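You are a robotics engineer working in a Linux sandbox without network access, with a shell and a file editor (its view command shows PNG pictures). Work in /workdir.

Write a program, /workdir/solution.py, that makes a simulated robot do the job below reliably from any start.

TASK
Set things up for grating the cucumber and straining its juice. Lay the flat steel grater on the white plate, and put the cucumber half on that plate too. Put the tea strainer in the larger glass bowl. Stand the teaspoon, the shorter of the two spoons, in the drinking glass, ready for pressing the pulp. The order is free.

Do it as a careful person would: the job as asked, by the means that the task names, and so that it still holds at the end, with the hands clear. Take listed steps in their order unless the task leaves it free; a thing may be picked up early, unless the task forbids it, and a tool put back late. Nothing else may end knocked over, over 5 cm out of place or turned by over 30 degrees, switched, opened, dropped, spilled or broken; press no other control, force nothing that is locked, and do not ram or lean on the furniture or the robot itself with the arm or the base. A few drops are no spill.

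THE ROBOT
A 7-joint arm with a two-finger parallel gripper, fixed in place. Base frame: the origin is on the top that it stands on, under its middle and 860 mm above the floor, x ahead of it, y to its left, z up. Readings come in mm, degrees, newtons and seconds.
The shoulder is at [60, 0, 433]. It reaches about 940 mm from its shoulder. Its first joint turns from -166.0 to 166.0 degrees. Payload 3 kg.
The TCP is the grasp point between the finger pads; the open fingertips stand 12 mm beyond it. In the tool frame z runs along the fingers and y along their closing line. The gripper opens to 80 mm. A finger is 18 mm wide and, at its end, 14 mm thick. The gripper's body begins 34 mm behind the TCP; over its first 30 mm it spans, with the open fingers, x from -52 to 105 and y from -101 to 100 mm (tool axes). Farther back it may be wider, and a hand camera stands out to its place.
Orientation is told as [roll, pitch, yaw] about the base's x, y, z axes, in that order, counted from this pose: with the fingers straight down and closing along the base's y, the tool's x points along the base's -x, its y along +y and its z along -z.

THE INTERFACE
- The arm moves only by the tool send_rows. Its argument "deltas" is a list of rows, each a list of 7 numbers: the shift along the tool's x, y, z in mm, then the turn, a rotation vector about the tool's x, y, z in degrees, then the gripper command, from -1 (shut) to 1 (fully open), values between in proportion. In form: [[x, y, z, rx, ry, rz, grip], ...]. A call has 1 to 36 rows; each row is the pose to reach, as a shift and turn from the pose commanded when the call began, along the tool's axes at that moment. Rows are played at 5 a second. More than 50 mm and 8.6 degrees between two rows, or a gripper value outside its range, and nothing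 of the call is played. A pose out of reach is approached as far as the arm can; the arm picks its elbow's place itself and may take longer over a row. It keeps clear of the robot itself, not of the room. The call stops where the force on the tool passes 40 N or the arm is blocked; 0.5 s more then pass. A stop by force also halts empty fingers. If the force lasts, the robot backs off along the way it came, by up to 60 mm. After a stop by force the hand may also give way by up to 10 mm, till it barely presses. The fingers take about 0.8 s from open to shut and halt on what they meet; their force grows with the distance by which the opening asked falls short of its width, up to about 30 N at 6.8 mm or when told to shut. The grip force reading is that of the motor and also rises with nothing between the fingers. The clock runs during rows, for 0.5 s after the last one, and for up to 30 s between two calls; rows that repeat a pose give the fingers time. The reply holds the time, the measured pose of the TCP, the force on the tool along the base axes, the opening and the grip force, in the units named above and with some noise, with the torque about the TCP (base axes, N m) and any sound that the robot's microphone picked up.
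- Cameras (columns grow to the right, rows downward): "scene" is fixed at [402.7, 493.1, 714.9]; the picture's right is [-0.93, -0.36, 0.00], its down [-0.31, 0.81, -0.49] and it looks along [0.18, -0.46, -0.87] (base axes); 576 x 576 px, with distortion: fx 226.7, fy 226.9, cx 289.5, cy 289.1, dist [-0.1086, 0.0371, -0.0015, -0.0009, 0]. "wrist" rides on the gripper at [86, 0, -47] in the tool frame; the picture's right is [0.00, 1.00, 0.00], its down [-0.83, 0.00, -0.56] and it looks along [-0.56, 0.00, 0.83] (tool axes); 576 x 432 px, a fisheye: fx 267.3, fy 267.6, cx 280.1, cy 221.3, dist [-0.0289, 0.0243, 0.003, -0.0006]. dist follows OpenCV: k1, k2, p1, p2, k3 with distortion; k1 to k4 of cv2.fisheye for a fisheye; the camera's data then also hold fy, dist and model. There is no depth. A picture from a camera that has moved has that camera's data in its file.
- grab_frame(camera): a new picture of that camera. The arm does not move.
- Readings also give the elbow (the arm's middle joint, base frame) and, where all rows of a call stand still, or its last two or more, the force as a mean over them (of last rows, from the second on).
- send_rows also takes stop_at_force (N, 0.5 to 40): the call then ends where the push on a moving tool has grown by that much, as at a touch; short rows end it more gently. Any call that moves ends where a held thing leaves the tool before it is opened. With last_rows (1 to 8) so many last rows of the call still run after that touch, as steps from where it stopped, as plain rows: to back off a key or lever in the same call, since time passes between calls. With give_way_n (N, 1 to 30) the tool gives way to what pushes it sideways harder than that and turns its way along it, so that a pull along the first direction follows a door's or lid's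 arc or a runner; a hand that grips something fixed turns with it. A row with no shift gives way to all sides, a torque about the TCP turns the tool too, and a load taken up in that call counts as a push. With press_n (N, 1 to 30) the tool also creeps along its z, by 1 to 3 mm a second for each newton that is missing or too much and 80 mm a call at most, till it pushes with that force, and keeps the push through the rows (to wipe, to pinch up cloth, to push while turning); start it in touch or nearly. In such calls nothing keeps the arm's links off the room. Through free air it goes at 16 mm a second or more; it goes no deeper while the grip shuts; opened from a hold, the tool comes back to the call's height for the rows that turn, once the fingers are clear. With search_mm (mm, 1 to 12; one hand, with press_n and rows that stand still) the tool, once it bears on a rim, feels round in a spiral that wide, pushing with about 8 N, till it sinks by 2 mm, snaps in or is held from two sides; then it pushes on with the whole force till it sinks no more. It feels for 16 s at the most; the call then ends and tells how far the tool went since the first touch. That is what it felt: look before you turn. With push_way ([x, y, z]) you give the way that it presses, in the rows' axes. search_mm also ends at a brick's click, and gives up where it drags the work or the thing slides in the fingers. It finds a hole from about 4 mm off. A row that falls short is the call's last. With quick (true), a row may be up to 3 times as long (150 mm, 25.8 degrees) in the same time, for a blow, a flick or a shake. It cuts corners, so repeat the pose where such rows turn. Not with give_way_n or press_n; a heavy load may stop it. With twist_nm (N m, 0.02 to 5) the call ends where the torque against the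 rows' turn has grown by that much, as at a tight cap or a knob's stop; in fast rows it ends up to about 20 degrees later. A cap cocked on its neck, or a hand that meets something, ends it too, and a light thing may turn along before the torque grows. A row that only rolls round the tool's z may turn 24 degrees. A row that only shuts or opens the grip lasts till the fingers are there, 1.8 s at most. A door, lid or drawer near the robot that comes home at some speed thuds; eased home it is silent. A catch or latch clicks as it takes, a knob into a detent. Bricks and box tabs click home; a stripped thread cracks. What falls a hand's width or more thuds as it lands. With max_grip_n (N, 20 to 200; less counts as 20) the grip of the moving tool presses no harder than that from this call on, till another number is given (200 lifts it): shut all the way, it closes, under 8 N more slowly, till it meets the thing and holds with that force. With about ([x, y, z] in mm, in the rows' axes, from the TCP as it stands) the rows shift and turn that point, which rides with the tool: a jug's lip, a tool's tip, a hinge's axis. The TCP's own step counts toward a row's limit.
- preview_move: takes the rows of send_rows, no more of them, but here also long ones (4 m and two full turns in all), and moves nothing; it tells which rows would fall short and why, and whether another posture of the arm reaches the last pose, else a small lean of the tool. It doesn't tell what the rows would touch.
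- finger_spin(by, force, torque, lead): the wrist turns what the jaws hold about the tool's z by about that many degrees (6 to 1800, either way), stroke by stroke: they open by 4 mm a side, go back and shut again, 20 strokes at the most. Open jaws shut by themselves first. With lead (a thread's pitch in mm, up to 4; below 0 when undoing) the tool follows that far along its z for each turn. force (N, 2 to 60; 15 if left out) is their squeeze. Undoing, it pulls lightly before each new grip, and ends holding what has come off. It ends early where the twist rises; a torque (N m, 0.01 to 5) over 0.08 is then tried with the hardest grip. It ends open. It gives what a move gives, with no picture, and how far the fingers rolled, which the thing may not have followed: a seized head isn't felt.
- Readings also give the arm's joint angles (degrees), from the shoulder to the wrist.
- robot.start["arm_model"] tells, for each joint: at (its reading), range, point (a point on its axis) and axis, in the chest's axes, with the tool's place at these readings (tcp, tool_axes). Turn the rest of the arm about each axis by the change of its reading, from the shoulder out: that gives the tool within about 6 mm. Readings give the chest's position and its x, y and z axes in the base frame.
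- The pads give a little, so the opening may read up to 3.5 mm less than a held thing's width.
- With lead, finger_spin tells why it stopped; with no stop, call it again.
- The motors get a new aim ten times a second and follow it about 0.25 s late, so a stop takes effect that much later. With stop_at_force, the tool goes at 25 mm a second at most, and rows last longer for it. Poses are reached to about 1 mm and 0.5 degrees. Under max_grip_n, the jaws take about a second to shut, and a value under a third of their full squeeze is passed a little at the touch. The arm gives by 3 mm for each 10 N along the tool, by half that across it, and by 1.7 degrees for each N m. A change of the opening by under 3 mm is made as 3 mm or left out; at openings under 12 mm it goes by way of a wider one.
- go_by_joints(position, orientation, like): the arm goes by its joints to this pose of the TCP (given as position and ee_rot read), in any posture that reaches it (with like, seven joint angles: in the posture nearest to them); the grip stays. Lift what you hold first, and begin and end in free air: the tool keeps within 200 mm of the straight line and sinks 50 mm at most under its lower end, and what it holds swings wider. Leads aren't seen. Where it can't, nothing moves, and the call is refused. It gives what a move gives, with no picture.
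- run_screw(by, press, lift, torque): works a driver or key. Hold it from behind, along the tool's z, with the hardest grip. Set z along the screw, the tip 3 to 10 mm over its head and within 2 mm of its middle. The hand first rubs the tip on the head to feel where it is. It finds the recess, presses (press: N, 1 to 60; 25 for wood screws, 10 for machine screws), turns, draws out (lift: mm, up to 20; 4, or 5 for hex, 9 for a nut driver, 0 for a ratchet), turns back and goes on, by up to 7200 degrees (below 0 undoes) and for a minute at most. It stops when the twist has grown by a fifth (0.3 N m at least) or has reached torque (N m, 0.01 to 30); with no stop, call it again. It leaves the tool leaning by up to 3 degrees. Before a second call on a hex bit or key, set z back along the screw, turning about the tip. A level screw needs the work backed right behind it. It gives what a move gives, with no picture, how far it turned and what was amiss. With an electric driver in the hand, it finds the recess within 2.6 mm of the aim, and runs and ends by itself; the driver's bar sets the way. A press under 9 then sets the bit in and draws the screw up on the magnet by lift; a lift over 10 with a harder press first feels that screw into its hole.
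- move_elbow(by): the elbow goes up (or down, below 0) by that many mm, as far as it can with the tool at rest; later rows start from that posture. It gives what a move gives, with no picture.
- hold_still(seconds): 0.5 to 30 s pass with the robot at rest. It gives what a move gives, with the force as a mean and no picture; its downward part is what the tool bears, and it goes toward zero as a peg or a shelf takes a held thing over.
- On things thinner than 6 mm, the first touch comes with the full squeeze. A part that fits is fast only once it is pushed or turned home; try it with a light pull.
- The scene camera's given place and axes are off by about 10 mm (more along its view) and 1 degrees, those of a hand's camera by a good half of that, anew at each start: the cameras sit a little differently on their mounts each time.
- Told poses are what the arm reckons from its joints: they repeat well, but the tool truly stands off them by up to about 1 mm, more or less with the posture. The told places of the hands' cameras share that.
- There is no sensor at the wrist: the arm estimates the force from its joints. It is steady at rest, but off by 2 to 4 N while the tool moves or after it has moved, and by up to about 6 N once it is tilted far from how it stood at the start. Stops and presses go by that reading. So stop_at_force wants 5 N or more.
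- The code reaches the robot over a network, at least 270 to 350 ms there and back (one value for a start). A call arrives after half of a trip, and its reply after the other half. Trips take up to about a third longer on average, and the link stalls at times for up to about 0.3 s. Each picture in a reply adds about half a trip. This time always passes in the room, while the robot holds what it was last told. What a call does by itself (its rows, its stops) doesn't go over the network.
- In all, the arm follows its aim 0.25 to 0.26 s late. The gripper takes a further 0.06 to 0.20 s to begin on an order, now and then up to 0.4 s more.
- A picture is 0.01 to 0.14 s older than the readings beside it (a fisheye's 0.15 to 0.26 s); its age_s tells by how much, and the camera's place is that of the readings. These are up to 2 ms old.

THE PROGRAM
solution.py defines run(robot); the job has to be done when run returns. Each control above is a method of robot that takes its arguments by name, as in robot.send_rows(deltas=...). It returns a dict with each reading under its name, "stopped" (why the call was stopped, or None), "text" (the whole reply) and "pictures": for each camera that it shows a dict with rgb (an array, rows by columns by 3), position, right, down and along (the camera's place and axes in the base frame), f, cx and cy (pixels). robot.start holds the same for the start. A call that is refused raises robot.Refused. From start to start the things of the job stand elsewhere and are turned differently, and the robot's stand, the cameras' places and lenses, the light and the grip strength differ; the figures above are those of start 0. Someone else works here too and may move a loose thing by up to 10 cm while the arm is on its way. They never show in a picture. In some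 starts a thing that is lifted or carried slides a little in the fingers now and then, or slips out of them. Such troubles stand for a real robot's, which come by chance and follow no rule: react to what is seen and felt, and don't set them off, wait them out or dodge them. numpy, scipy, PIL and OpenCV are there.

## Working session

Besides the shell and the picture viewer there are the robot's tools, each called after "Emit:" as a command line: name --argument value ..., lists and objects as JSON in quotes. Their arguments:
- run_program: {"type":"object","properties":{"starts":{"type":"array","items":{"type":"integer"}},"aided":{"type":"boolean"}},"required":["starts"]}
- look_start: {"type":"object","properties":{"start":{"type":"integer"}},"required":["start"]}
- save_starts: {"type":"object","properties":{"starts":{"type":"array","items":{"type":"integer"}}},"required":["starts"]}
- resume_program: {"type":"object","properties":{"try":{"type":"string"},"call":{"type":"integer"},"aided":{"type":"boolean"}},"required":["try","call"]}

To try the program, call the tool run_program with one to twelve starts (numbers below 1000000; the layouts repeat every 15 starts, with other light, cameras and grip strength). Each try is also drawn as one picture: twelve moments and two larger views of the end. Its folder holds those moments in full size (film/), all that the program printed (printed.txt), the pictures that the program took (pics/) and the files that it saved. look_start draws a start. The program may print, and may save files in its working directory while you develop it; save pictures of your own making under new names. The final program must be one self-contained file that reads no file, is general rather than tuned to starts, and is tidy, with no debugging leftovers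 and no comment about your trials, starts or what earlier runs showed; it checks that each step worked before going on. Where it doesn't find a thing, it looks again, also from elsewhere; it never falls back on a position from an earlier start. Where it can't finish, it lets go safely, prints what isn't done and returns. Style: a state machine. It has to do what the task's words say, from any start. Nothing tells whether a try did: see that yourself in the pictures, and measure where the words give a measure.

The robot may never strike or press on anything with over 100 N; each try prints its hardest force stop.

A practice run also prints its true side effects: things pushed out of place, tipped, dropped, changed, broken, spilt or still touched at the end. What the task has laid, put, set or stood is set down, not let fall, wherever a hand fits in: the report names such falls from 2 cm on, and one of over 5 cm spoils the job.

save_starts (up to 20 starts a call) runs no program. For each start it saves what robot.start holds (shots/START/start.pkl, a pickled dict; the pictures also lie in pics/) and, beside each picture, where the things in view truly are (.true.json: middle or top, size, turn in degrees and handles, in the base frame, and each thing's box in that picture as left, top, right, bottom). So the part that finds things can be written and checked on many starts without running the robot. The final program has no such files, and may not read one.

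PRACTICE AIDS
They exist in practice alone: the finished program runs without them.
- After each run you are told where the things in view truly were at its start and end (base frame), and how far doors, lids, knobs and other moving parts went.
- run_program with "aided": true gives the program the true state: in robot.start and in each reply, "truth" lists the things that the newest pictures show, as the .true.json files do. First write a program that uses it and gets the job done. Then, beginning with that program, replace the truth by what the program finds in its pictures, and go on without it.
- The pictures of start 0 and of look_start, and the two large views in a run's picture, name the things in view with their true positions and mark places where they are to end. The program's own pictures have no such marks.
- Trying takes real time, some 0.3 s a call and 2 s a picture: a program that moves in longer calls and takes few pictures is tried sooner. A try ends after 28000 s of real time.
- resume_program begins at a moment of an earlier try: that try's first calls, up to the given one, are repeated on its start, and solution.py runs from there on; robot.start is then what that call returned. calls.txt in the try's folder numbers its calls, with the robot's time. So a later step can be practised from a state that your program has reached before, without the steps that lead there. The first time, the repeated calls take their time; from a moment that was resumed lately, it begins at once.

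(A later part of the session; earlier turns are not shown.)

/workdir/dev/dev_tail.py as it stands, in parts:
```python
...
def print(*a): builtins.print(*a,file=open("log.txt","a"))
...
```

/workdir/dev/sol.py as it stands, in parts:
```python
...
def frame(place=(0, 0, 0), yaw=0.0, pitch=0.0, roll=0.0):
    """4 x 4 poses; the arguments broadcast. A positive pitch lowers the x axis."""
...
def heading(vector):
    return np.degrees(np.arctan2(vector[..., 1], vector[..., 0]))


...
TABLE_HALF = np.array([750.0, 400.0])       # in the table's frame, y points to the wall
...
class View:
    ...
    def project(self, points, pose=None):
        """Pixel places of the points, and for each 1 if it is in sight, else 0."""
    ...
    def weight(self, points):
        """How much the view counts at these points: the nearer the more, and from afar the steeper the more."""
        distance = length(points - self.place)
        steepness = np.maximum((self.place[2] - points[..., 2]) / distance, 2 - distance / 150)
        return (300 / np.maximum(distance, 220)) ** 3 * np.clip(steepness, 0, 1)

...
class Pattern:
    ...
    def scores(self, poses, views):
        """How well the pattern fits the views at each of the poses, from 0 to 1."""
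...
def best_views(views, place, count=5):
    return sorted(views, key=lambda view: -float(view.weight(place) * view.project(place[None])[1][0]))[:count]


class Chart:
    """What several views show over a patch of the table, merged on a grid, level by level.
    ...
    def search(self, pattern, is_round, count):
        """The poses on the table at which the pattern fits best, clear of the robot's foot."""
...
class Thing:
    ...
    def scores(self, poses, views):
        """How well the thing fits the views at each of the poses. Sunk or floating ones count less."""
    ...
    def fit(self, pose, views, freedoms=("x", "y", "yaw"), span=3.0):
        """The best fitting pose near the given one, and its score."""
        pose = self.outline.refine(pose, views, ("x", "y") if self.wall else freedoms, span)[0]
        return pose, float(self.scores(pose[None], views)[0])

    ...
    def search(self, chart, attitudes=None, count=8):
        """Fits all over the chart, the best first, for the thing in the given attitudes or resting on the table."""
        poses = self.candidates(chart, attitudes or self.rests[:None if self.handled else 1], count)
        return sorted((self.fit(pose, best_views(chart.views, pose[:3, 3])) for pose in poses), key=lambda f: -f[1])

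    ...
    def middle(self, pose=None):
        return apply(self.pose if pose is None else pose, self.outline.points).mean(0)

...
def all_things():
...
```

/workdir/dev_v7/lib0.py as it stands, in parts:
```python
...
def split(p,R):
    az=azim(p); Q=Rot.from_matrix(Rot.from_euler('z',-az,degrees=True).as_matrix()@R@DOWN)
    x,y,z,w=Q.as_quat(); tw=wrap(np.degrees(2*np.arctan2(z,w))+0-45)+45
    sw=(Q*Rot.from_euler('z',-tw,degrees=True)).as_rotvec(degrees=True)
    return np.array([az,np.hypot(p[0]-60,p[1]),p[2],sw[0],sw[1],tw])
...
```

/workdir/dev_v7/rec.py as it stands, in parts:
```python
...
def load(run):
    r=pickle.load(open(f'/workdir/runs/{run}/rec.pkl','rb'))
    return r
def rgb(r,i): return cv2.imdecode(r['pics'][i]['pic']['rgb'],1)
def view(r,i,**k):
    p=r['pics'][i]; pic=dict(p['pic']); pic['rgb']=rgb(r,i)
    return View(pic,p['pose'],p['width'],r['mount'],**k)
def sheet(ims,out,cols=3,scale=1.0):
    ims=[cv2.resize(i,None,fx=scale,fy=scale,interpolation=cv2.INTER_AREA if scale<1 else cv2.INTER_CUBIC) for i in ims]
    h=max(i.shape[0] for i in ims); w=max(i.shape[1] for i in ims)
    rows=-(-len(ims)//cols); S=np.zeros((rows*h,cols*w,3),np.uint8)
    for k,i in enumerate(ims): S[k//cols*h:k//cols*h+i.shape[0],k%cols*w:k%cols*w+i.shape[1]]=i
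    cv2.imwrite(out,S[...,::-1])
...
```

View /tmp/s.png

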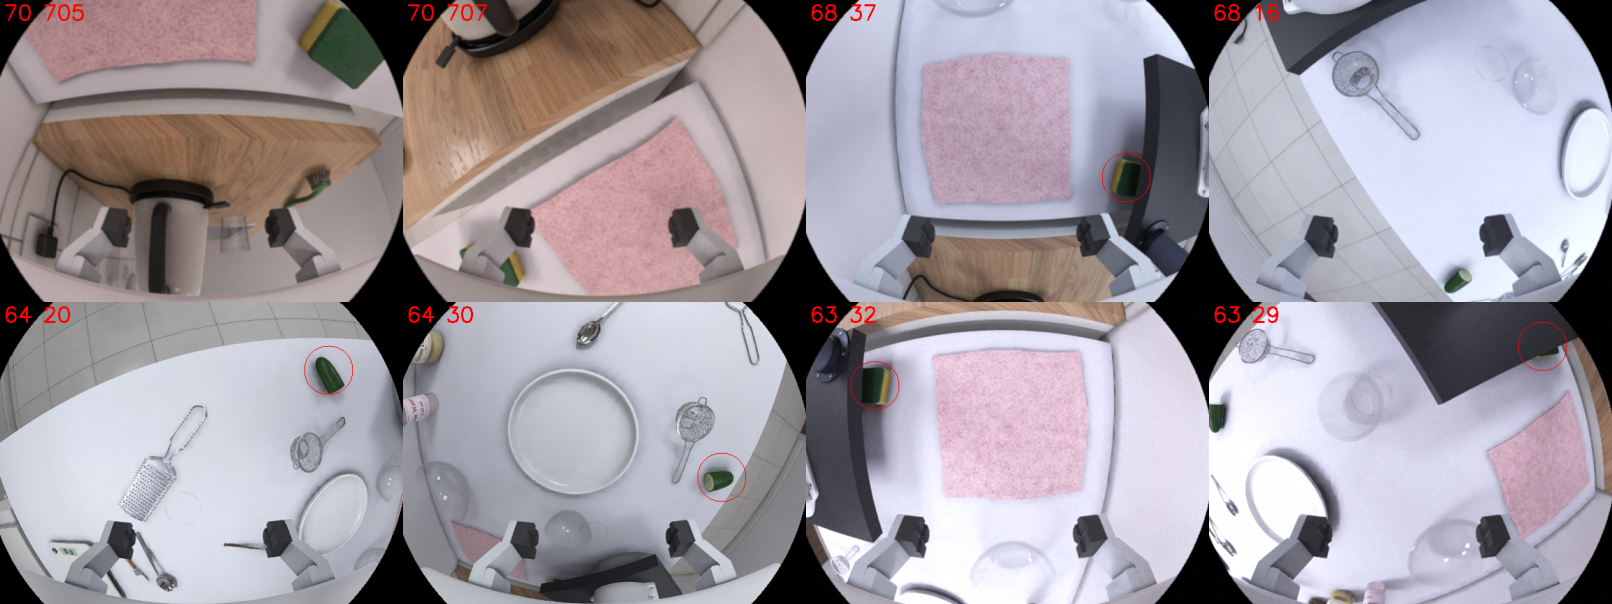

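```bash
cd /workdir/dev; ls ../runs/036_start70 ../runs/036_start70/pics | head -40; cat rec.py; tail -30 dev_tail.py
```

```text
../runs/036_start70:
calls.txt
film
film.png
log.txt
pics
printed.txt
rec.pkl
solution.py

../runs/036_start70/pics:
000_scene.json
000_scene.png
000_wrist.json
000_wrist.png
003_wrist.json
003_wrist.png
006_wrist.json
006_wrist.png
008_wrist.json
008_wrist.png
011_wrist.json
011_wrist.png
013_wrist.json
013_wrist.png
019_wrist.json
019_wrist.png
021_wrist.json
021_wrist.png
024_wrist.json
024_wrist.png
026_wrist.json
026_wrist.png
029_wrist.json
029_wrist.png
031_wrist.json
031_wrist.png
034_wrist.json
034_wrist.png
036_wrist.json
import pickle,cv2,numpy as np,sys
sys.path.insert(0,'/workdir/dev')
import sol
from sol import *
def load(run):
    r=pickle.load(open(f'/workdir/runs/{run}/rec.pkl','rb'))
    return r
def rgb(r,i): return cv2.imdecode(r['pics'][i]['pic']['rgb'],1)
def view(r,i,**k):
    p=r['pics'][i]; pic=dict(p['pic']); pic['rgb']=rgb(r,i)
    return View(pic,p['pose'],p['width'],r['mount'],**k)
def sheet(ims,out,cols=3,scale=1.0):
    ims=[cv2.resize(i,None,fx=scale,fy=scale,interpolation=cv2.INTER_AREA if scale<1 else cv2.INTER_CUBIC) for i in ims]
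    h=max(i.shape[0] for i in ims); w=max(i.shape[1] for i in ims)
    rows=-(-len(ims)//cols); S=np.zeros((rows*h,cols*w,3),np.uint8)
    for k,i in enumerate(ims): S[k//cols*h:k//cols*h+i.shape[0],k%cols*w:k%cols*w+i.shape[1]]=i
    cv2.imwrite(out,S[...,::-1])
if __name__=='__main__':
    r=load(sys.argv[1]); ims=[]
    for i in sys.argv[2:]:
        im=rgb(r,int(i)).copy(); cv2.putText(im,i,(5,20),0,0.7,(255,0,0),2); ims.append(im)
    sheet(ims,'/tmp/s.png',3)
            try: s.r.go_by_joints(position=T[:3,3].tolist(),orientation=Rotation.from_matrix((T@DOWN)[:3,:3]).as_euler('xyz',degrees=True).tolist(),like=q.tolist())
            except s.Refused: return None
        elif n=='send_rows' and STATE[0]=='LOWER' and len(k['deltas'])>2 and s.rng.random()<0.8:
            s.r.send_rows(deltas=k['deltas'][:s.rng.integers(1,len(k['deltas']))])
        else: return None
        s.dropped[L.thing.name]=s.dropped.get(L.thing.name,0)+1
        s.r.send_rows(deltas=[[0]*6+[min(1,(P.grip.width+14)/40-1)]]*4); g=dict(s.r.send_rows(deltas=[[0]*6+[-1]]*3)); g['stopped']='practice drop'
        return g
    def __getattr__(s,n):
        def f(**k):
            CALLS[0]+=1; g=s.practice_drop(n,k) or getattr(s.r,n)(**k); L=s.prog.scene.load
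            for t in g.get('truth') or []:
                if 'centre' not in t or t['name'] in('lid','oil dropper bottle','cotton pad'): continue
                nm=NAMES.get(t['name'],t['name']); o=TRUTH.get(nm)
                if o and length(np.array(o['centre'])-t['centre'])>5 and not(L and L.thing.name==nm): print('   (truth:',nm,r0(o['centre']),'->',r0(t['centre']),'tilt',t.get('tilt'),'tcp',r0(s.prog.arm.pose[:3,3]),')')
                TRUTH[nm]=t
            if g.get('stopped'): print('   !!',n,'call',CALLS[0],g['stopped'].split(';')[0][:70],r0(g['position']),'w',g.get('width'))
            if n=='grab_frame':
                p=dict(g['pictures'][k['camera']]); p['rgb']=cv2.imencode('.png',p['rgb'])[1]; LASTPIC[0]=len(s.pics)
                s.pics.append(dict(pic=p,pose=s.prog.arm.pose,width=s.prog.arm.width,truth=g.get('truth'),call=CALLS[0]))
            return g
        return f
def run(robot):
    spy=Spy(robot); P=spy.prog=Program(spy)
    if robot.start['t']>1: P.arm.set_opening(80); P.arm.glide(shifted(P.arm.pose,100*UP))
    if FORCE_DRAG:
        plan=P.plan; P.plan=lambda errand,grips: (np.inf,errand,None,None) if P.job.tries<2 and (FORCE_DRAG==1 or P.job is not P.jobs[0]) else plan(errand,grips)
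    try: P.run()
    except Exception: print(traceback.format_exc())
    pickle.dump(dict(pics=spy.pics,rec=REC,mount=P.scene.mount,table=P.scene.table),open('rec.pkl','wb'))
```

```bash
cd /workdir/dev; python rec.py 036_start70 88 89 96 97 148 149
```

```text
(no output)
```

View /tmp/s.png

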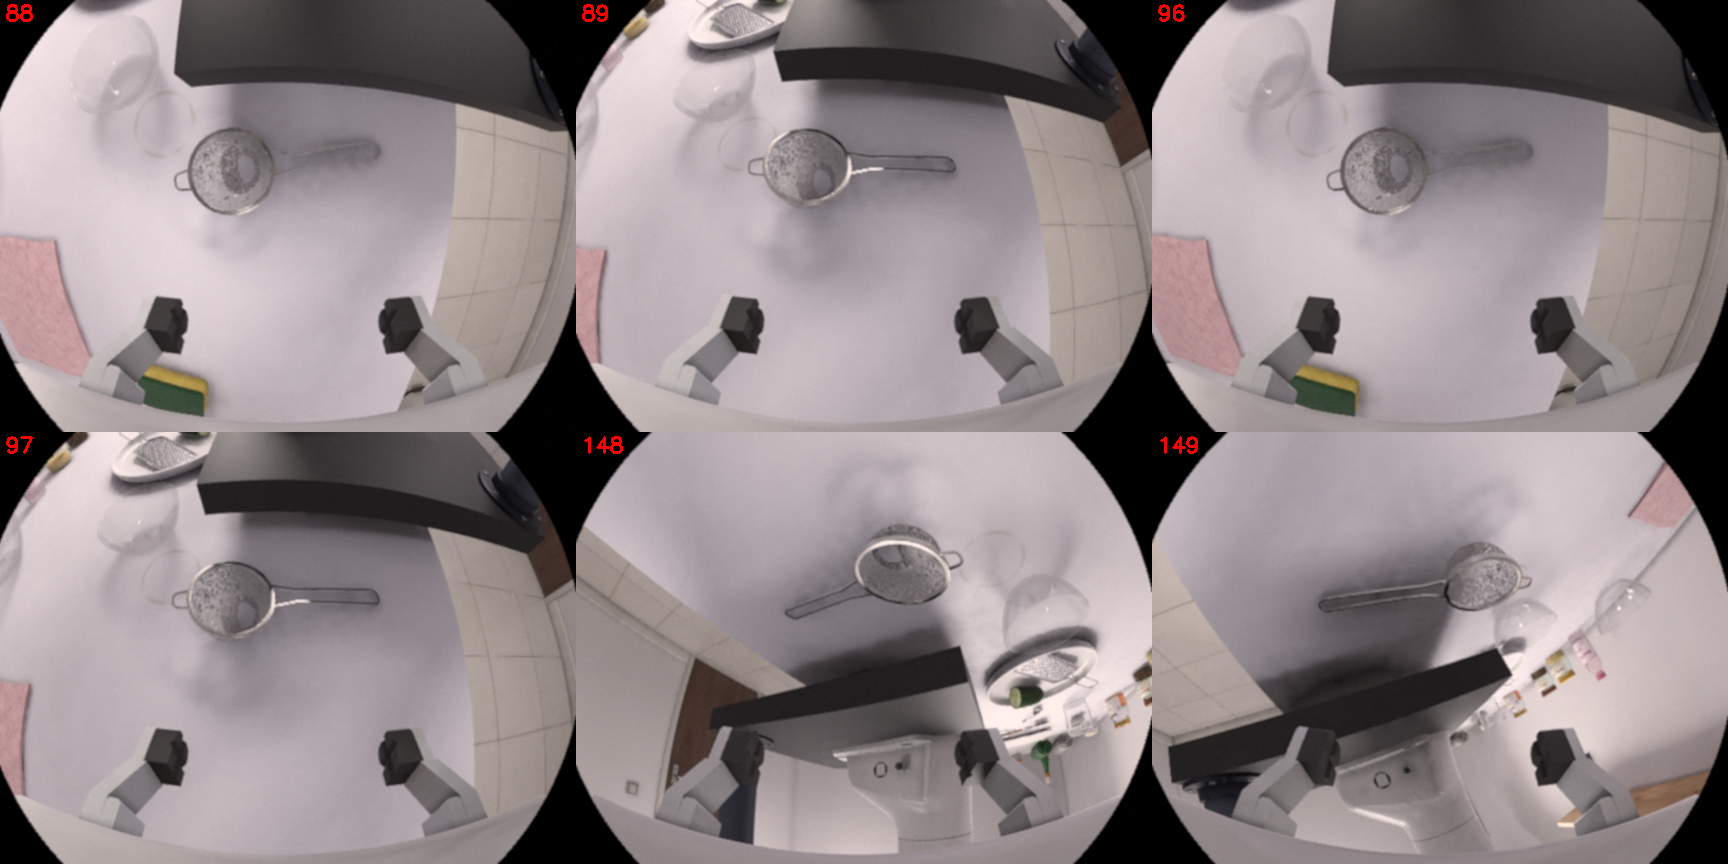

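```bash
cd /workdir/dev; cat s6_plan.py; sed -n 1,200p s3_sight.py
```

```text
# ---------------------------------------------------------------- planning

TIP_PRESS = 1.5         # how far the fingertips are told to go into the table, so that they surely touch it
TOUCH = 8.0             # N, at which a way down ends
LAST_LOOK = 38.0        # how far over the end of a way down the last picture is taken
HANDY_REACH = 680.0     # up to here a thing on the table can be taken from any side
DRAG_PRESS, DRAG_LENGTH = 10.0, 75.0
AWKWARD = 8.0           # the cost of a plan from which it may be better to move the thing and take it anew


@dataclass
class Move:
    """The corners of a way that leads from free air to a pose at the work, and the posture at its start."""
    way: np.ndarray
    posture: np.ndarray
    cost: float
    drag: np.ndarray = None     # the shift by which a thing is dragged from the way's end

    def near_end(self):
        """The pose on the last leg from which a last look is taken."""
        leg = (self.way[-2] - self.way[-1])[:3, 3]
        return shifted(self.way[-1], leg * min(1, LAST_LOOK / leg[2]))

    def way_back(self, pose):
        """The corners that lead back to the start, if the tool stands on the way."""
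        gaps = [length(between(a, b, 5)[:, :3, 3] - pose[:3, 3]).min() for a, b in zip(self.way, self.way[1:])]
        return self.way[np.argmin(gaps)::-1] if min(gaps) < 20 else []


def grasps(thing, grip, space):
    """Free tool poses for taking the thing where it lies by that grip, and their costs."""
    tilt, roll, flip = combinations((-43, -30, -15, 0, 15, 25, 35, 43), (0, -4, 4, -8, 8, -13, 13), (0, 180))
    pose, point = grip.turned(thing.pose), apply(thing.pose, [grip.point])
    own_roll = np.degrees(np.arcsin(pose[2, 1])) * np.sign(pose[2, 2])
    across = frame(point, heading(pose[:2, 0]), 0, own_roll) @ frame(yaw=grip.yaw, roll=roll)
    poses = across @ frame(pitch=-tilt) @ frame(yaw=flip) @ DOWN
    tips, cover = apply(poses, fingertip_corners(grip.width))[..., 2], thing.cover(pose)
    floor = max(space.floor(point)[0], (cover[:, 2] - cover[:, 3]).min() - 1)
    rise = np.maximum(floor - TIP_PRESS - tips.min(-1), 0) / across[:, 2, 2]
    poses = shifted(poses, rise[:, None] * across[:, :3, 2])
    edge = apply(poses, fingertip_corners(0) * (1, 0, 1))[..., 2].min(-1) + grip.width / 2 * abs(across[:, 2, 1])
    depth = point[0, 2] - edge - TIP_PRESS
    held = apply(np.linalg.inv(poses), cover[:, :3])
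    gaps = length(held[:, :, None] - HAND_BALLS[:, :3]) - cover[:, 3, None] - HAND_BALLS[:, 3]
    room = np.minimum(*(replace(space, opening=opening).hand_room(poses) for opening in (grip.opening, grip.width)))
    costs = (grip.cost + (tilt / 45) ** 2 + (roll / 7) ** 2 + np.where(flip, *thing.ways_round[::-1])
             + 2 * np.maximum(0, 1 - depth / 6) + np.maximum(0, 1 - room / 12) ** 2)
    good = (gaps.min((1, 2)) > 2) & (depth > 2.2) & (room > 0)
    return [(pose, cost, grip) for pose, cost in zip(poses[good], costs[good])]


def moves_freely(thing, pose_at, space):
    """Whether the thing comes no nearer to an obstacle than it may, on a way given by its pose at each share."""
    covers = np.array([thing.cover(pose_at(share)) for share in (0, 0.3, 0.6, 1)])
    room = clearance(space.obstacles + space.vessels + STAND, covers[..., :3], covers[0, :, 3])
    return room.min() >= min(room[0] - 2, 0)


def from_above(pose, joints, opening, space, cost):
    """A move down to the pose, which is reached in that posture and with that opening; or None."""
    outward = unit(heading(pose[:2, 3]))
    for way in (UP - pose[:3, 2], UP, -pose[:3, 2], UP + 0.4 * outward, UP - 0.4 * outward):
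        hover = shifted(pose, 85 * way / way[2])
        posture = replace(space, opening=opening).way_from(joints, between(pose, hover, 22))
        if posture is not None and space.hand_room(hover) > 0:
            return Move(np.array([hover, pose]), posture, cost)
    return None


def lean_cost(height):
    """The cost of setting a thing down with a tool whose z axis has this upward part."""
    return (np.degrees(np.arccos(np.clip(-height, -1, 1))) / 60) ** 2


def pick_moves(thing, grips, places, space, near, misses):
    """Yields (move, grip, least cost with a placing) for the ways of taking the thing, the cheapest first.

    Grips that have missed cost more.
    """
    grips = [grip for grip in grips if moves_freely(thing, partial(grip.turned, thing.pose), space)]
    options = [option for grip in grips for option in grasps(thing, grip, space)]
    if not options:
        return
    poses, costs, grips = zip(*sorted(options, key=lambda option: option[1])[:1000])
    poses = np.array(poses)
    joints, strain = space.best_postures(poses, near)
    costs = costs + strain + [1.5 * misses.count(grip) for grip in grips]
    least = costs + (places[1] + lean_cost(poses[:, :3, 2] @ thing.pose[:3, :3] @ places[0][:, 2, :3].T)).min(1)
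    for i in np.argsort(least)[:np.isfinite(least).sum()]:
        move = from_above(poses[i], joints[i], grips[i].opening, space, costs[i])
        if move is not None:
            yield move, grips[i], least[i]


def drag_move(thing, shifts, shift_costs, space, near):
    """The cheapest way to press the shut fingertips on the thing and drag it by one of the shifts, or None."""
    free = [moves_freely(thing, lambda share: shifted(thing.pose, share * shift), space) for shift in shifts]
    shifts, shift_costs, shut = shifts[free], shift_costs[free], replace(space, opening=0)
    spot, yaw, tilt = combinations(range(len(thing.pressable)), range(0, 360, 15), (-35, -20, 0, 20, 35))
    points = apply(thing.pose, thing.pressable[spot.astype(int)])
    edges = np.column_stack([np.sign(tilt) * FINGERTIP[0], 0 * tilt, 0 * tilt + FINGERTIP[2]])
    poses = frame(points, yaw, -tilt) @ DOWN @ frame(-edges)
    room = shut.hand_room(poses)
    if not len(shifts) or room.max() <= 0:
        return None
    levers = points - thing.middle()
    costs = ((tilt / 45) ** 2 + length(levers) / 25 + np.maximum(0, 1 - room / 12) ** 2)[room > 0]
    poses, levers = poses[room > 0], levers[room > 0]
    joints, strain = shut.best_postures(poses, near, tries=5)
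    costs = (costs + strain)[:, None] + shift_costs - levers @ shifts.T / (60 * DRAG_LENGTH)
    for i, k in zip(*np.unravel_index(np.argsort(costs, None)[:min(np.isfinite(costs).sum(), 200)], costs.shape)):
        end = shifted(poses[i], shifts[k])
        if shut.way_from(joints[i], through([poses[i], end, shifted(end, 60 * UP)], 15)) is not None:
            move = from_above(poses[i], joints[i], 0, space, costs[i, k])
            if move is not None:
                return replace(move, drag=shifts[k])
    return None


def place_move(places, costs, rise, held, space, near):
    """The cheapest way to bring a thing, held at that pose in the tool frame, to one of the places, or None."""
    poses = places @ np.linalg.inv(held)
    tips = apply(poses, fingertip_corners(space.opening))[..., 2].min(-1)
    gaps = np.maximum(space.floor(poses[:, :3, 3]) - 2 * TIP_PRESS - tips, 0)      # left under the thing by the fingers
    poses = shifted(poses, np.outer(gaps, UP))
    room = space.hand_room(poses)
    costs = costs + gaps / 5 + np.maximum(0, 1 - space.load_room(space.obstacles, poses) / 35) ** 2
    poses, costs = poses[room > 0], (costs + 2 * np.maximum(0, 1 - room / 12) ** 2)[room > 0]
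    if not len(poses):
        return None
    joints, strain = space.best_postures(poses, near, tries=5)
    costs = costs + strain + lean_cost(poses[:, 2, 2])
    for i in np.argsort(costs)[:min(np.isfinite(costs).sum(), 45)]:
        hover = shifted(poses[i], rise * UP)
        posture = space.way_from(joints[i], between(poses[i], hover, 20))
        if posture is not None and replace(space, load=NO_LOAD).way_from(joints[i], way_out(poses[i])) is not None:
            return Move(np.array([hover, poses[i]]), posture, costs[i])
    return None


def from_aside(move, target, space, free, now, shows):
    """The placing move with a start beside the target, from where the load comes in low over the rim.

    The space is that of the move, free is that of the travel to it from the pose now, and shows tells whether
    the target is in view from a pose. The move stays as it is if there is no such way.
    """
    (radius, rim), pose = target.wall[-1], move.way[-1]
    points = apply(pose, space.load[:, :3])
    over = shifted(pose, (rim + 12 - space.lowest(pose)) * UP)
    options = []
    for direction in unit(np.arange(0, 360, 15)):
        shifts = np.outer(np.arange(40, 400, 10), direction)
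        gaps = length((points + shifts[:, None] - target.pose[:3, 3])[..., :2]) - space.load[:, 3] - radius
        beside = shifted(over, shifts[np.argmax(gaps.min(1) > 20)])
        start = shifted(beside, max(rim + 15 - free.lowest(over), 5) * UP)
        room = min(space.hand_room(through([over, beside, start], 15)).min(), free.hand_room(start))
        if room > 0:
            cost = (pose_gap(over, beside)[0] / 80 + pose_gap(now, start)[0] / 150 + max(0, 1 - room / 20)
                    + 4 * (not shows(start)) + 3 * np.clip(1 - free.clutter_room(free.clutter, start) / 30, 0, 1.5)
                    + max(0, length(apply(start, space.load[:, :3]).mean(0)[:2]) - HANDY_REACH) / 50)
            options.append((cost, np.array([start, beside, over, pose])))
    for _, way in sorted(options, key=lambda option: option[0]):
        posture = space.way_from(move.posture, through([move.way[0], *way[2::-1]], 20))
        if posture is not None and within_limits(posture) and free.travel_room(posture)[:2].min() > 0:
            return Move(way, posture, move.cost)
    return move


def way_out(pose):
    """Poses that draw the fingers off a thing, first along themselves and then up."""
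    back = shifted(pose, -40 * pose[:3, 2])
    return through([pose, back, shifted(back, 45 * UP)], 12)


def viewpoints(place, distance, slant, space, near, others, vain=(), across=None):
    """Postures for looking at a place, the best first. A load is kept low and out of the way.

    They stand apart from the other camera poses, and are also turned otherwise than those that were in vain.
    """
    loaded = len(space.load) > 0
    slants, sides, rolls, past = combinations((0, 15, 30, 45, 55, 63)[:5 + loaded], range(0, 360, 30),
                                              range(0, 360, 30), (-38, 38) if loaded else (0,))
    cameras = frame(place, sides, slants) @ frame([0, 0, distance], rolls - sides, 0, 168) @ frame(pitch=past)
    poses = cameras @ np.linalg.inv(CAMERA)
    costs = 0.7 * ((slants - slant) / 15) ** 2
    for other in (*others, *vain):
        costs += 6 * np.maximum(0, 1 - length(cameras[:, :3, 3] - other[:3, 3]) / (0.6 * distance))
    for other in vain:
        costs += 2 * np.maximum(0, (cameras[:, :3, :3] * other[:3, :3]).sum((1, 2)) - 1)
    if loaded:
        height = space.load_middle(poses)[:, 0, 2] - max(CARRY_HEIGHT, 2 * place[2])
        costs += 4 * (height > 0) + np.maximum(height, 0) / 15
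    if across is not None:
        costs += 2 * (1 - (cameras[:, :3, 0] @ across) ** 2)
    free = (space.hand_room(poses) > 20) & (poses[:, 2, 3] > (FLAT_THINGS if loaded else TALL_THINGS) + 15)
    joints, strain = space.best_postures(poses[free], near, tries=5)
    room = space.travel_room(joints)
    costs = costs[free] + strain + length(joints - near) / 200 + 4 * (room[:, -1] < 15)
    costs[room[:, :-1].min(-1) < 5] = np.inf
    return joints[np.argsort(costs)[:min(np.isfinite(costs).sum(), 4)]]


# ---------------------------------------------------------------- pictures

CAMERA = frame([86, 0, -47], yaw=90, roll=-34.25)       # the wrist camera in the tool frame, as told
PAD_CORNER = np.array([9.0, 49.3, 9.0])                 # outer tip corner of a dark pad, fingers open


def blur(image, sigma):
    if np.iscomplexobj(image):
        return blur(image.real, sigma) + 1j * blur(image.imag, sigma)
    return cv2.GaussianBlur(np.ascontiguousarray(image, np.float32), (0, 0), sigma)


def sample(image, spots):
    """The values of a real or complex image at pixel places given as column + 1j * row."""
    if np.iscomplexobj(image):
        return sample(image[..., None].view(np.float32), spots).view(np.complex64)[..., 0]
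    places = np.ascontiguousarray(spots, np.complex64).reshape(-1, spots.shape[-1], 1).view(np.float32)
    return cv2.remap(image, places, None, cv2.INTER_LINEAR).reshape(spots.shape + image.shape[2:])


def level_grid(pose, half, step, height=0.0):
    """Points of a level rectangle round a pose, as rows along its x axis."""
    xs, ys = (np.arange(-(h // step), h // step + 1) * step for h in half)
    return apply(pose, np.stack(np.broadcast_arrays(xs, ys[:, None], height), -1)).astype(np.float32)


class View:
    """A picture of the wrist camera, with that camera's pose and the parts that the hand hides."""

    def __init__(self, picture, tool, opening, mount):
        self.picture, self.tool, self.opening = picture, tool, opening
        self.told = frame(picture["position"])
        self.told[:3, :3] = Rotation.from_matrix(
            np.column_stack([picture["right"], picture["down"], picture["along"]])).as_matrix()
        self.rgb = np.asarray(picture["rgb"])
        self.set_mount(mount)

    def gray(self):
        return self.rgb.mean(-1, dtype=np.float32)

    def set_mount(self, mount):
        self.pose = self.told @ mount
        self.place = self.pose[:3, 3]
        self.open_part = np.zeros(self.rgb.shape[:2], np.uint8)
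        self.open_part[4:390, 4:-4] = 1
        balls = np.vstack([finger_balls(self.opening), HAND_BALLS[HAND_BALLS[:, 0] == 9]])
        middles = apply(self.tool, balls[:, :3])
        sizes = 1.3 * self.picture["f"] * balls[:, 3] / length(middles - self.place) + 6
        for spot, size in zip(self.project(middles)[0], sizes):
            cv2.circle(self.open_part, (int(spot.real), int(spot.imag)), int(size), 0, -1)

    def hide(self, balls):
        """Leaves out the part of the picture that a held thing covers, given balls round it in the tool frame."""
        corners = np.vstack([balls[:, :3] + np.outer(balls[:, 3] + 3, way) for way in np.r_[np.eye(3), -np.eye(3)]])
        spots = self.project(apply(self.tool, corners))[0]
        cv2.fillConvexPoly(self.open_part, cv2.convexHull(np.int32(np.column_stack([spots.real, spots.imag]))), 0)

    def project(self, points, pose=None):
        """Pixel places of the points, and for each 1 if it is in sight, else 0."""
        pose = (self.pose if pose is None else pose).astype(points.dtype)
        local = (points - pose[:3, 3]) @ pose[:3, :3]
        aside = np.hypot(local[..., 0], local[..., 1]) + 1e-6
        angle = np.arctan2(aside, local[..., 2])
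        lens = self.picture
        bent = np.minimum(angle, 1.5)
        scale = bent * np.polyval(np.float32([*lens["dist"][3::-1], 1]), bent * bent) / aside
        spots = lens["cx"] + lens["f"] * scale * local[..., 0] + 1j * (lens["cy"] + lens["fy"] * scale * local[..., 1])
        return spots, sample(self.open_part, spots) * (angle < 1.02)

    def field(self, kind, distance):
        """A map of the picture, at a scale that suits things so far away.

        "green" and "pink" tell how much a pixel has that colour, "busy" how much sharp detail lies round it,
        and "edges" the strength and doubled direction of the edge through it.
        """
        if kind in ("green", "pink"):
            return self.scaled_field(kind, 1.0)
        return self.scaled_field(kind, float(2 ** (np.clip(np.round(2 * np.log2(350 / distance)), 0, 4) / 2)))

    @lru_cache(maxsize=24)
    def scaled_field(self, kind, scale):
        gray = self.gray()
        lit = gray > 60
        if kind == "edges":
            down, right = np.gradient(blur(gray, 0.9 * np.sqrt(scale)))
            along = (1j * right - down) ** 2
            grain = 3 * np.median(abs(along[lit & (gray < 250)])) + 0.2
            here, around = blur(abs(along), scale), blur(abs(along), 4 * scale)
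            return blur(along, scale) / (here + 1e-6) * np.maximum(here - 0.8 * around, 0) / (around + grain)
        if kind == "busy":
            detail = blur(abs(blur(gray, 0.9) - blur(gray, 2.0)), 1.2 * scale)
            return np.clip((detail - 1.5 * np.median(detail[lit])) / 3, 0, 1)
        red, green, blue = (blur(self.rgb, scale) / np.float32(np.median(self.rgb[lit], axis=0))).transpose(2, 0, 1)
        lead = (np.minimum(green - blue, 2.5 * (green - red) + 0.3 * (green - blue)) if kind == "green"
                else np.minimum(red - green, 2.5 * (blue - green)) - 0.25 * green)
        return np.clip(5 * lead / (green + 0.05) - 0.3, 0, 1)

    def weight(self, points):
        """How much the view counts at these points: the nearer the more, and from afar the steeper the more."""
        distance = length(points - self.place)
        steepness = np.maximum((self.place[2] - points[..., 2]) / distance, 2 - distance / 150)
        return (300 / np.maximum(distance, 220)) ** 3 * np.clip(steepness, 0, 1)

    def share_in_sight(self, points, tool):
        """What share of the points the camera would see with the tool at another pose."""
        return self.project(points, tool @ np.linalg.inv(self.tool) @ self.pose)[1].mean()


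def find_mount(views):
    """How the wrist camera truly sits on its mount, from where the open fingers' pads appear."""
    view, step = views[0], 0.25
    gray = np.log(np.mean([v.gray() for v in views], axis=0) + 10)
    corners = []
    for side in (-1, 1):
        ys, zs = np.arange(20, 85, step), np.arange(-25, 45, step)
        plane = apply(view.tool, np.stack(np.broadcast_arrays(PAD_CORNER[0], side * ys, zs[:, None]), -1))
        spots = view.project(plane, view.told)[0]
        patch = blur(sample(gray, spots), 1.5)
        along, outward = np.gradient(patch)
        tip = cv2.blur(along, (26, 1), anchor=(25, 0))
        flank = cv2.blur(outward, (1, 40), anchor=(0, 39))
        dark = np.maximum(np.median(patch) - cv2.blur(patch, (26, 40), anchor=(25, 39)), 0)
        match = np.maximum(np.roll(tip, 4, axis=1), 0) * np.maximum(np.roll(flank, 4, axis=0), 0) * dark
        corners.append(spots.flat[match.argmax()])
    true = apply(view.tool, [PAD_CORNER * (1, -1, 1), PAD_CORNER])

    def misfit(x):
        miss = view.project(true, view.told @ frame(x[:3], x[3]))[0] - corners
        return np.r_[miss.real, miss.imag, x / (20, 20, 40, 2)]

    x = least_squares(misfit, np.zeros(4)).x
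    return frame(x[:3], x[3]) if length(x[:3]) < 35 and abs(x[3]) < 3 else None


def find_table(views):
    """The table's frame and a score from 0 to 1: its top is a rectangle brighter than what lies round it."""
    step, half = 5.0, 1600
    grid = level_grid(frame(), (half, half), step)
    slope, total = 0, 0.004
    for view in views:
        spots, seen = view.project(grid)
        down, right = np.gradient(blur(np.log(sample(blur(view.gray(), 1.0), spots) + 10), 1.0))
        weight = cv2.erode(seen, np.ones((9, 9), np.uint8)) * np.sqrt(view.weight(grid))
        slope, total = slope + weight * (right + 1j * down) / (np.hypot(right, down) + 0.015), total + weight
    slope = (slope / total).astype(np.complex64)
    wide, deep = (TABLE_HALF / step).astype(int)

    def best_at(yaw):
        turned = level_grid(frame(yaw=yaw) @ frame([0, TABLE_HALF[1] / 2, 0]), TABLE_HALF * (2, 1.5), step)
        local = sample(slope, (turned[..., 0] + half + 1j * (turned[..., 1] + half)) / step)
        local = local * np.complex64(np.exp(-1j * np.radians(yaw)))
        long, short = cv2.blur(local.imag.copy(), (2 * wide, 1)), cv2.blur(local.real.copy(), (1, 2 * deep))
        middles = np.s_[deep:-deep, wide:-wide]
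        score = (1.5 * np.roll(long, deep, 0) - 0.5 * np.roll(long, -deep, 0)
                 + 0.5 * (np.roll(short, wide, 1) - np.roll(short, -wide, 1)))[middles]
        return float(score.max()), yaw, tuple(turned[middles].reshape(-1, 3)[score.argmax()])

    rough = max(map(best_at, np.arange(-180, 180, 1.5)))[1]
    score, yaw, place = max(map(best_at, rough + np.arange(-1, 1.1, 0.25)))
    return frame(place, yaw), score
```

```bash
cd /workdir/dev; cat > /tmp/a.py <<'E'
import rec,numpy as np,cv2
from sol import *
r=rec.load('036_start70')
ims=[]
for i in range(4,20):
    v=rec.view(r,i); s,seen=v.project(np.array([[78,272,24.]])); 
    print(i,np.round(v.place),s,seen,v.weight(np.array([[78,272,24.]])))
    if seen[0] and v.weight(np.array([[78,272,24.]]))[0]>0.01:
        im=rec.rgb(r,i).copy(); cv2.putText(im,str(i),(5,20),0,0.7,(255,0,0),2); ims.append(im)
rec.sheet(ims,'/tmp/s.png',3)
E
PYTHONPATH=. python /tmp/a.py
```

```text
Traceback (most recent call last):
  File "/tmp/a.py", line 1, in <module>
    import rec,numpy as np,cv2
  File "/workdir/dev/rec.py", line 1, in <module>
    import pickle,cv2,numpy as np,sys
ModuleNotFoundError: No module named 'cv2'
```

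```bash
cd /workdir/dev; PYTHONPATH=.:$PYTHONPATH python /tmp/a.py
```

```text
4 [  7. 271. 312.] [224.13981673+196.79481342j] [1] [1.00221969]
5 [  -7. -271.  312.] [332.23218623-133.86338948j] [0] [0.05247827]
6 [  -9. -463.  312.] [499.0886109-93.70211516j] [0] [0.0195873]
7 [  -9. -701.  312.] [546.14966873+385.15868975j] [0] [0.00722736]
8 [ 232. -704.  312.] [479.72737989+445.44719713j] [0] [0.00694444]
9 [ 234. -466.  312.] [609.49513562+126.96193609j] [0] [0.01828504]
10 [ 238. -226.  312.] [561.78292419+97.07510407j] [0] [0.06123609]
11 [271.  15. 312.] [465.91780266+38.8904756j] [1] [0.22451649]
12 [247. 254. 312.] [295.65185591+21.98459845j] [1] [0.62175387]
13 [251. 493. 313.] [110.10590208+43.89191329j] [1] [0.29695658]
14 [481. 495. 312.] [550.01865131+189.65094804j] [1] [0.08953601]
15 [476. 255. 312.] [482.72641617+311.49912495j] [1] [0.13333984]
16 [473.  14. 312.] [498.28529034+326.18800465j] [1] [0.08336773]
17 [ 469. -227.  312.] [555.25377423+302.47846235j] [0] [0.03299778]
18 [ 464. -465.  312.] [265.84935288+492.50614724j] [0] [0.01294665]
19 [ 460. -705.  312.] [229.37700584+509.22412383j] [0] [0.00556946]
```

View /tmp/s.png

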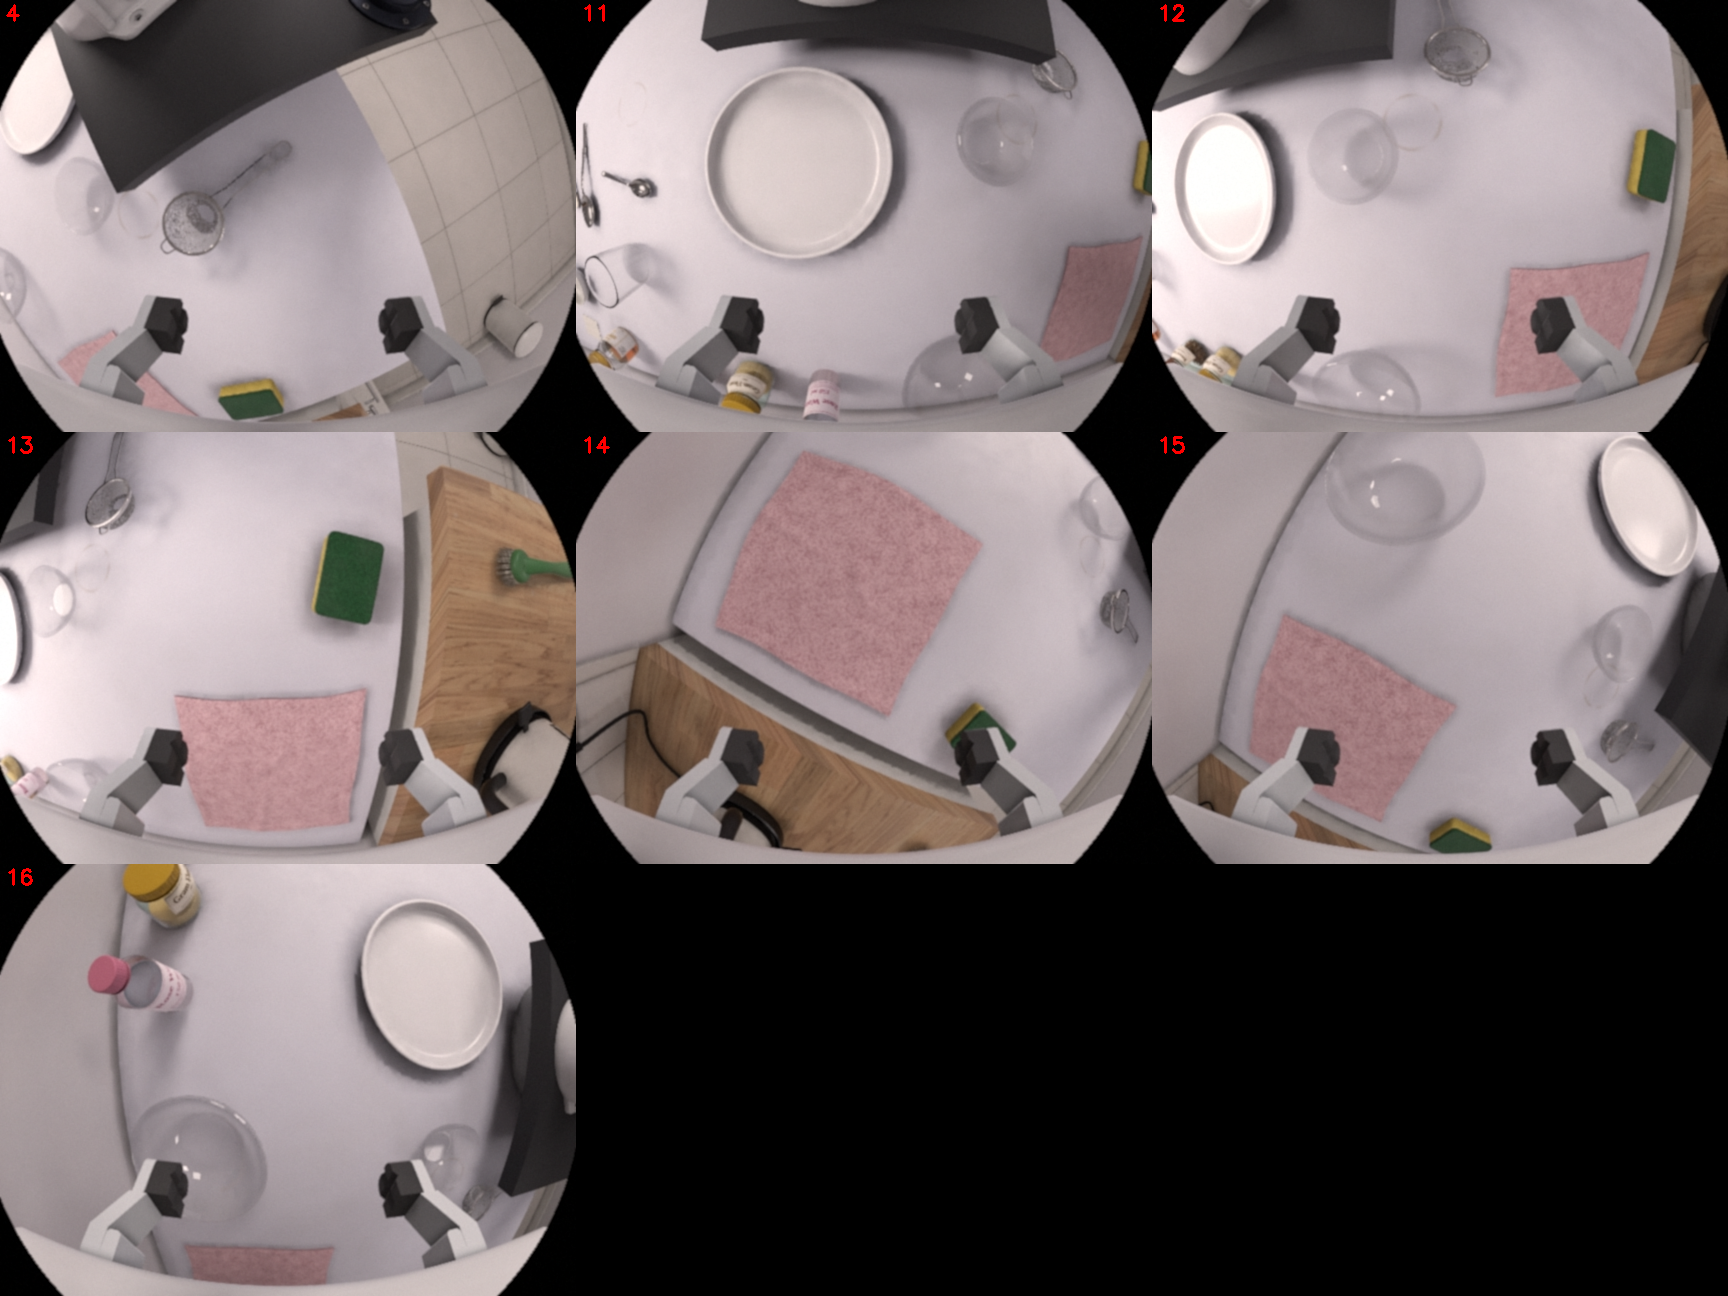

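```bash
cd /workdir/dev; cat > /tmp/a.py <<'E'
import rec,numpy as np,cv2,sys
from sol import *
r=rec.load('036_start70')
vs=[rec.view(r,i) for i in range(4,20)]
T=all_things(); t=T['tea strainer']
ch=Chart(vs,r['table'],TABLE_HALF+20)
for p,s in t.search(ch): print(np.round(t.middle(p)),round(heading(p[:2,0])),round(s,3))
print()
for p,s in t.search(ch,count=30): print(np.round(t.middle(p)),round(heading(p[:2,0])),round(s,3))
W=frame([78,272,0],9)
bv=best_views(vs,W[:3,3])
print(t.fit(W,bv)[1],t.outline.scores(W[None],bv),t.body.scores(W[None],bv))
for v in bv: print(t.fit(W,[v])[1],t.outline.scores(W[None],[v]),t.body.scores(W[None],[v]))
print('body search')
for p in ch.search(t.body,False,8): print(np.round(t.middle(p)),round(heading(p[:2,0])),t.fit(p,best_views(vs,p[:3,3]))[1])
E
PYTHONPATH=.:$PYTHONPATH python /tmp/a.py
```

```text
[427. 667.  25.] -172 0.161
[ 81. 272.  25.] 10 0.147
[473. 666.  25.] -9 0.145
[-50. 213.  25.] 4 0.076
[287. 629.  25.] -173 0.057
[311. 628.  25.] -171 0.045
[293. 629.  25.] -173 0.044
[271. 635.  25.] -179 0.029

[338. 667.  25.] -9 0.177
[393. 666.  25.] -172 0.174
[353. 667.  25.] -9 0.173
[521. 666.  25.] -9 0.164
[563. 666.  25.] -9 0.163
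[533. 666.  25.] -9 0.162
[427. 667.  25.] -172 0.161
[544. 666.  25.] -9 0.156
[412. 667.  25.] -9 0.155
[506. 666.  25.] -9 0.153
[493. 666.  25.] -9 0.152
[438. 667.  25.] -172 0.15
[ 81. 272.  25.] 10 0.147
[478. 666.  25.] -9 0.146
[473. 666.  25.] -9 0.145
[417. 668.  25.] -173 0.133
[-145.  198.   25.] 177 0.081
[-50. 213.  25.] 4 0.076
[287. 629.  25.] -173 0.057
[241. 645.  25.] -173 0.049
[311. 628.  25.] -171 0.045
[ 93. 670.  25.] -173 0.045
[293. 629.  25.] -173 0.044
[395. 642.  25.] -8 0.038
[318. 629.  25.] -173 0.038
[414. 642.  25.] -8 0.037
[422. 642.  25.] -8 0.035
[271. 635.  25.] -179 0.029
[248. 643.  25.] -173 0.028
[265. 643.  25.] -173 0.026
0.14793618096615305 [0.36018755] [0.37932494]
0.26934196127037985 [0.48637841] [0.51432176]
0.0627249770908572 [0.2005894] [0.22280251]
0.17186971375293408 [0.31824896] [0.38266335]
0.012436249851454681 [0.08385209] [-0.01895563]
0.04025572062026923 [0.17408868] [0.16041988]
body search
[ 281. -461.   25.] 3 0.18845865206721402
[ 293. -461.   25.] 1 0.160166921245477
[ 261. -464.   25.] 1 0.15142078427104336
[ 271. -463.   25.] 1 0.157009203882398
[ 281. -326.   25.] 75 0.07346876120173532
[ 251. -460.   25.] 6 0.15110098279971423
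[ -87. -250.   25.] 71 0.055828419703204284
[ -46. -418.   25.] -78 0.03342054015846214
```

```bash
cd /workdir/runs; cat > /tmp/b.py <<'E'
import glob,re,collections
S=collections.defaultdict(lambda:([],[]))
for f in sorted(glob.glob('/workdir/runs/0[123]*/log.txt')):
    run=f.split('/')[-2]
    if int(run[:3])<14: continue
    for l in open(f):
        m=re.match(r'\s+find (.*?) score ([\d.]+) .*err ([\d.]+) pic (\d+)',l)
        if m: S[m[1]][float(m[3])>25].append((float(m[2]),run,m[4],m[3]))
for n,(t,f) in S.items():
    print(n,len(t),len(f)); print('  true low ',sorted(t)[:12]); print('  false high',sorted(f)[::-1][:10])
E
python /tmp/b.py; cd ../dev;  python rec.py 036_start70 121 122 123 124
```

```text
plate 340 2
  true low  [(0.33, '030_start49', '71', '4.6'), (0.34, '030_start49', '24', '10.6'), (0.35, '030_start49', '61', '4.3'), (0.35, '033_start57', '28', '5.4'), (0.37, '032_start57', '27', '5.0'), (0.38, '021_start49', '61', '6.2'), (0.42, '030_start49', '25', '4.9'), (0.43, '021_start48', '57', '3.6'), (0.43, '030_start49', '201', '3.8'), (0.43, '032_start58', '26', '2.7'), (0.44, '030_start48', '33', '5.4'), (0.44, '030_start48', '37', '5.0')]
  false high [(0.02, '030_start49', '200', '65.6'), (0.0, '030_start49', '199', '210.5')]
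large bowl 214 32
  true low  [(0.12, '021_start45', '95', '1.1'), (0.13, '033_start57', '57', '1.7'), (0.13, '033_start57', '78', '3.1'), (0.14, '021_start45', '116', '0.9'), (0.14, '021_start45', '135', '1.1'), (0.14, '032_start57', '85', '19.8'), (0.14, '033_start53', '104', '1.6'), (0.14, '033_start57', '114', '1.0'), (0.16, '021_start45', '78', '0.6'), (0.16, '030_start45', '115', '0.1'), (0.16, '031_start53', '59', '2.5'), (0.16, '032_start57', '57', '1.6')]
  false high [(0.35, '032_start61', '93', '158.7'), (0.34, '021_start48', '200', '187.0'), (0.33, '032_start61', '96', '195.7'), (0.3, '021_start48', '202', '260.5'), (0.29, '032_start61', '92', '184.7'), (0.29, '031_start53', '62', '268.1'), (0.24, '032_start61', '95', '132.4'), (0.23, '032_start61', '118', '115.0'), (0.23, '021_start48', '206', '297.1'), (0.23, '021_start48', '204', '263.6')]
tea strainer 109 46
  true low  [(0.12, '030_start48', '245', '2.7'), (0.15, '030_start48', '186', '6.8'), (0.17, '030_start48', '104', '5.2'), (0.18, '030_start48', '254', '3.5'), (0.19, '030_start48', '107', '5.8'), (0.2, '030_start48', '222', '8.3'), (0.21, '018_start36', '24', '1.7'), (0.22, '016_start36', '48', '3.2'), (0.22, '030_start48', '212', '5.3'), (0.23, '016_start36', '24', '3.3'), (0.23, '016_start36', '45', '1.1'), (0.23, '017_start36', '21', '0.7')]
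  false high [(0.41, '017_start36', '82', '522.3'), (0.39, '017_start36', '35', '523.9'), (0.36, '017_start36', '139', '520.9'), (0.36, '017_start36', '134', '520.9'), (0.36, '017_start36', '100', '520.9'), (0.35, '017_start36', '48', '521.5'), (0.35, '017_start36', '129', '521.2'), (0.34, '017_start36', '43', '521.1'), (0.34, '017_start36', '38', '522.8'), (0.33, '017_start36', '53', '520.6')]
drinking glass 152 1
  true low  [(0.41, '032_start57', '108', '2.0'), (0.47, '032_start60', '88', '0.6'), (0.47, '033_start52', '129', '0.9'), (0.49, '033_start56', '120', '2.5'), (0.52, '032_start58', '77', '2.7'), (0.56, '033_start53', '139', '1.4'), (0.63, '032_start56', '109', '2.1'), (0.64, '033_start57', '135', '1.7'), (0.66, '032_start57', '109', '0.7'), (0.71, '032_start57', '113', '0.3'), (0.71, '032_start58', '78', '2.6'), (0.73, '030_start45', '269', '0.5')]
  false high [(0.15, '032_start57', '107', '173.7')]
teaspoon 103 7
  true low  [(0.19, '030_start45', '164', '3.0'), (0.2, '030_start45', '142', '1.8'), (0.21, '030_start45', '145', '3.4'), (0.29, '021_start45', '184', '0.9'), (0.29, '030_start49', '139', '2.3'), (0.29, '033_start52', '108', '1.5'), (0.35, '033_start52', '110', '1.5'), (0.36, '021_start45', '187', '0.5'), (0.38, '021_start59', '90', '1.5'), (0.38, '030_start49', '166', '1.5'), (0.38, '030_start50', '145', '1.3'), (0.39, '030_start49', '156', '1.6')]
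  false high [(0.32, '030_start49', '283', '255.9'), (0.32, '030_start49', '278', '256.2'), (0.32, '030_start49', '263', '256.7'), (0.31, '030_start49', '288', '256.1'), (0.31, '030_start49', '273', '256.2'), (0.31, '030_start49', '268', '256.2'), (0.12, '030_start45', '148', '482.4')]
grater 144 9
  true low  [(0.13, '030_start49', '236', '3.9'), (0.17, '030_start49', '253', '4.0'), (0.25, '030_start49', '207', '2.5'), (0.29, '018_start36', '95', '0.9'), (0.3, '033_start53', '61', '3.3'), (0.3, '033_start53', '67', '3.4'), (0.31, '033_start53', '89', '2.7'), (0.31, '033_start56', '78', '1.5'), (0.32, '017_start36', '164', '0.8'), (0.32, '033_start53', '64', '3.2'), (0.32, '033_start53', '92', '2.6'), (0.33, '032_start61', '79', '2.4')]
  false high [(0.14, '030_start49', '233', '32.8'), (0.07, '030_start49', '216', '470.1'), (0.06, '033_start56', '62', '585.9'), (0.04, '018_start36', '77', '112.6'), (0.04, '018_start36', '59', '108.4'), (0.03, '033_start56', '59', '529.6'), (0.03, '033_start53', '73', '464.0'), (0.03, '033_start53', '70', '544.3'), (0.01, '030_start49', '213', '456.1')]
cucumber half 56 8
  true low  [(0.43, '021_start47', '50', '17.8'), (0.43, '021_start47', '53', '6.3'), (0.43, '021_start47', '80', '6.1'), (0.43, '021_start47', '87', '7.8'), (0.44, '021_start47', '77', '18.2'), (0.47, '030_start49', '298', '15.2'), (0.48, '030_start49', '321', '1.8'), (0.56, '030_start49', '295', '3.2'), (0.85, '021_start49', '78', '2.7'), (0.88, '030_start49', '90', '2.2'), (0.9, '020_start38', '38', '2.7'), (0.9, '020_start38', '45', '3.0')]
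  false high [(0.64, '021_start47', '97', '745.3'), (0.62, '021_start47', '90', '751.0'), (0.62, '021_start47', '104', '752.7'), (0.61, '021_start47', '59', '751.2'), (0.59, '021_start47', '56', '751.4'), (0.58, '030_start49', '304', '551.2'), (0.44, '030_start49', '87', '97.4'), (0.15, '030_start49', '301', '155.8')]
```

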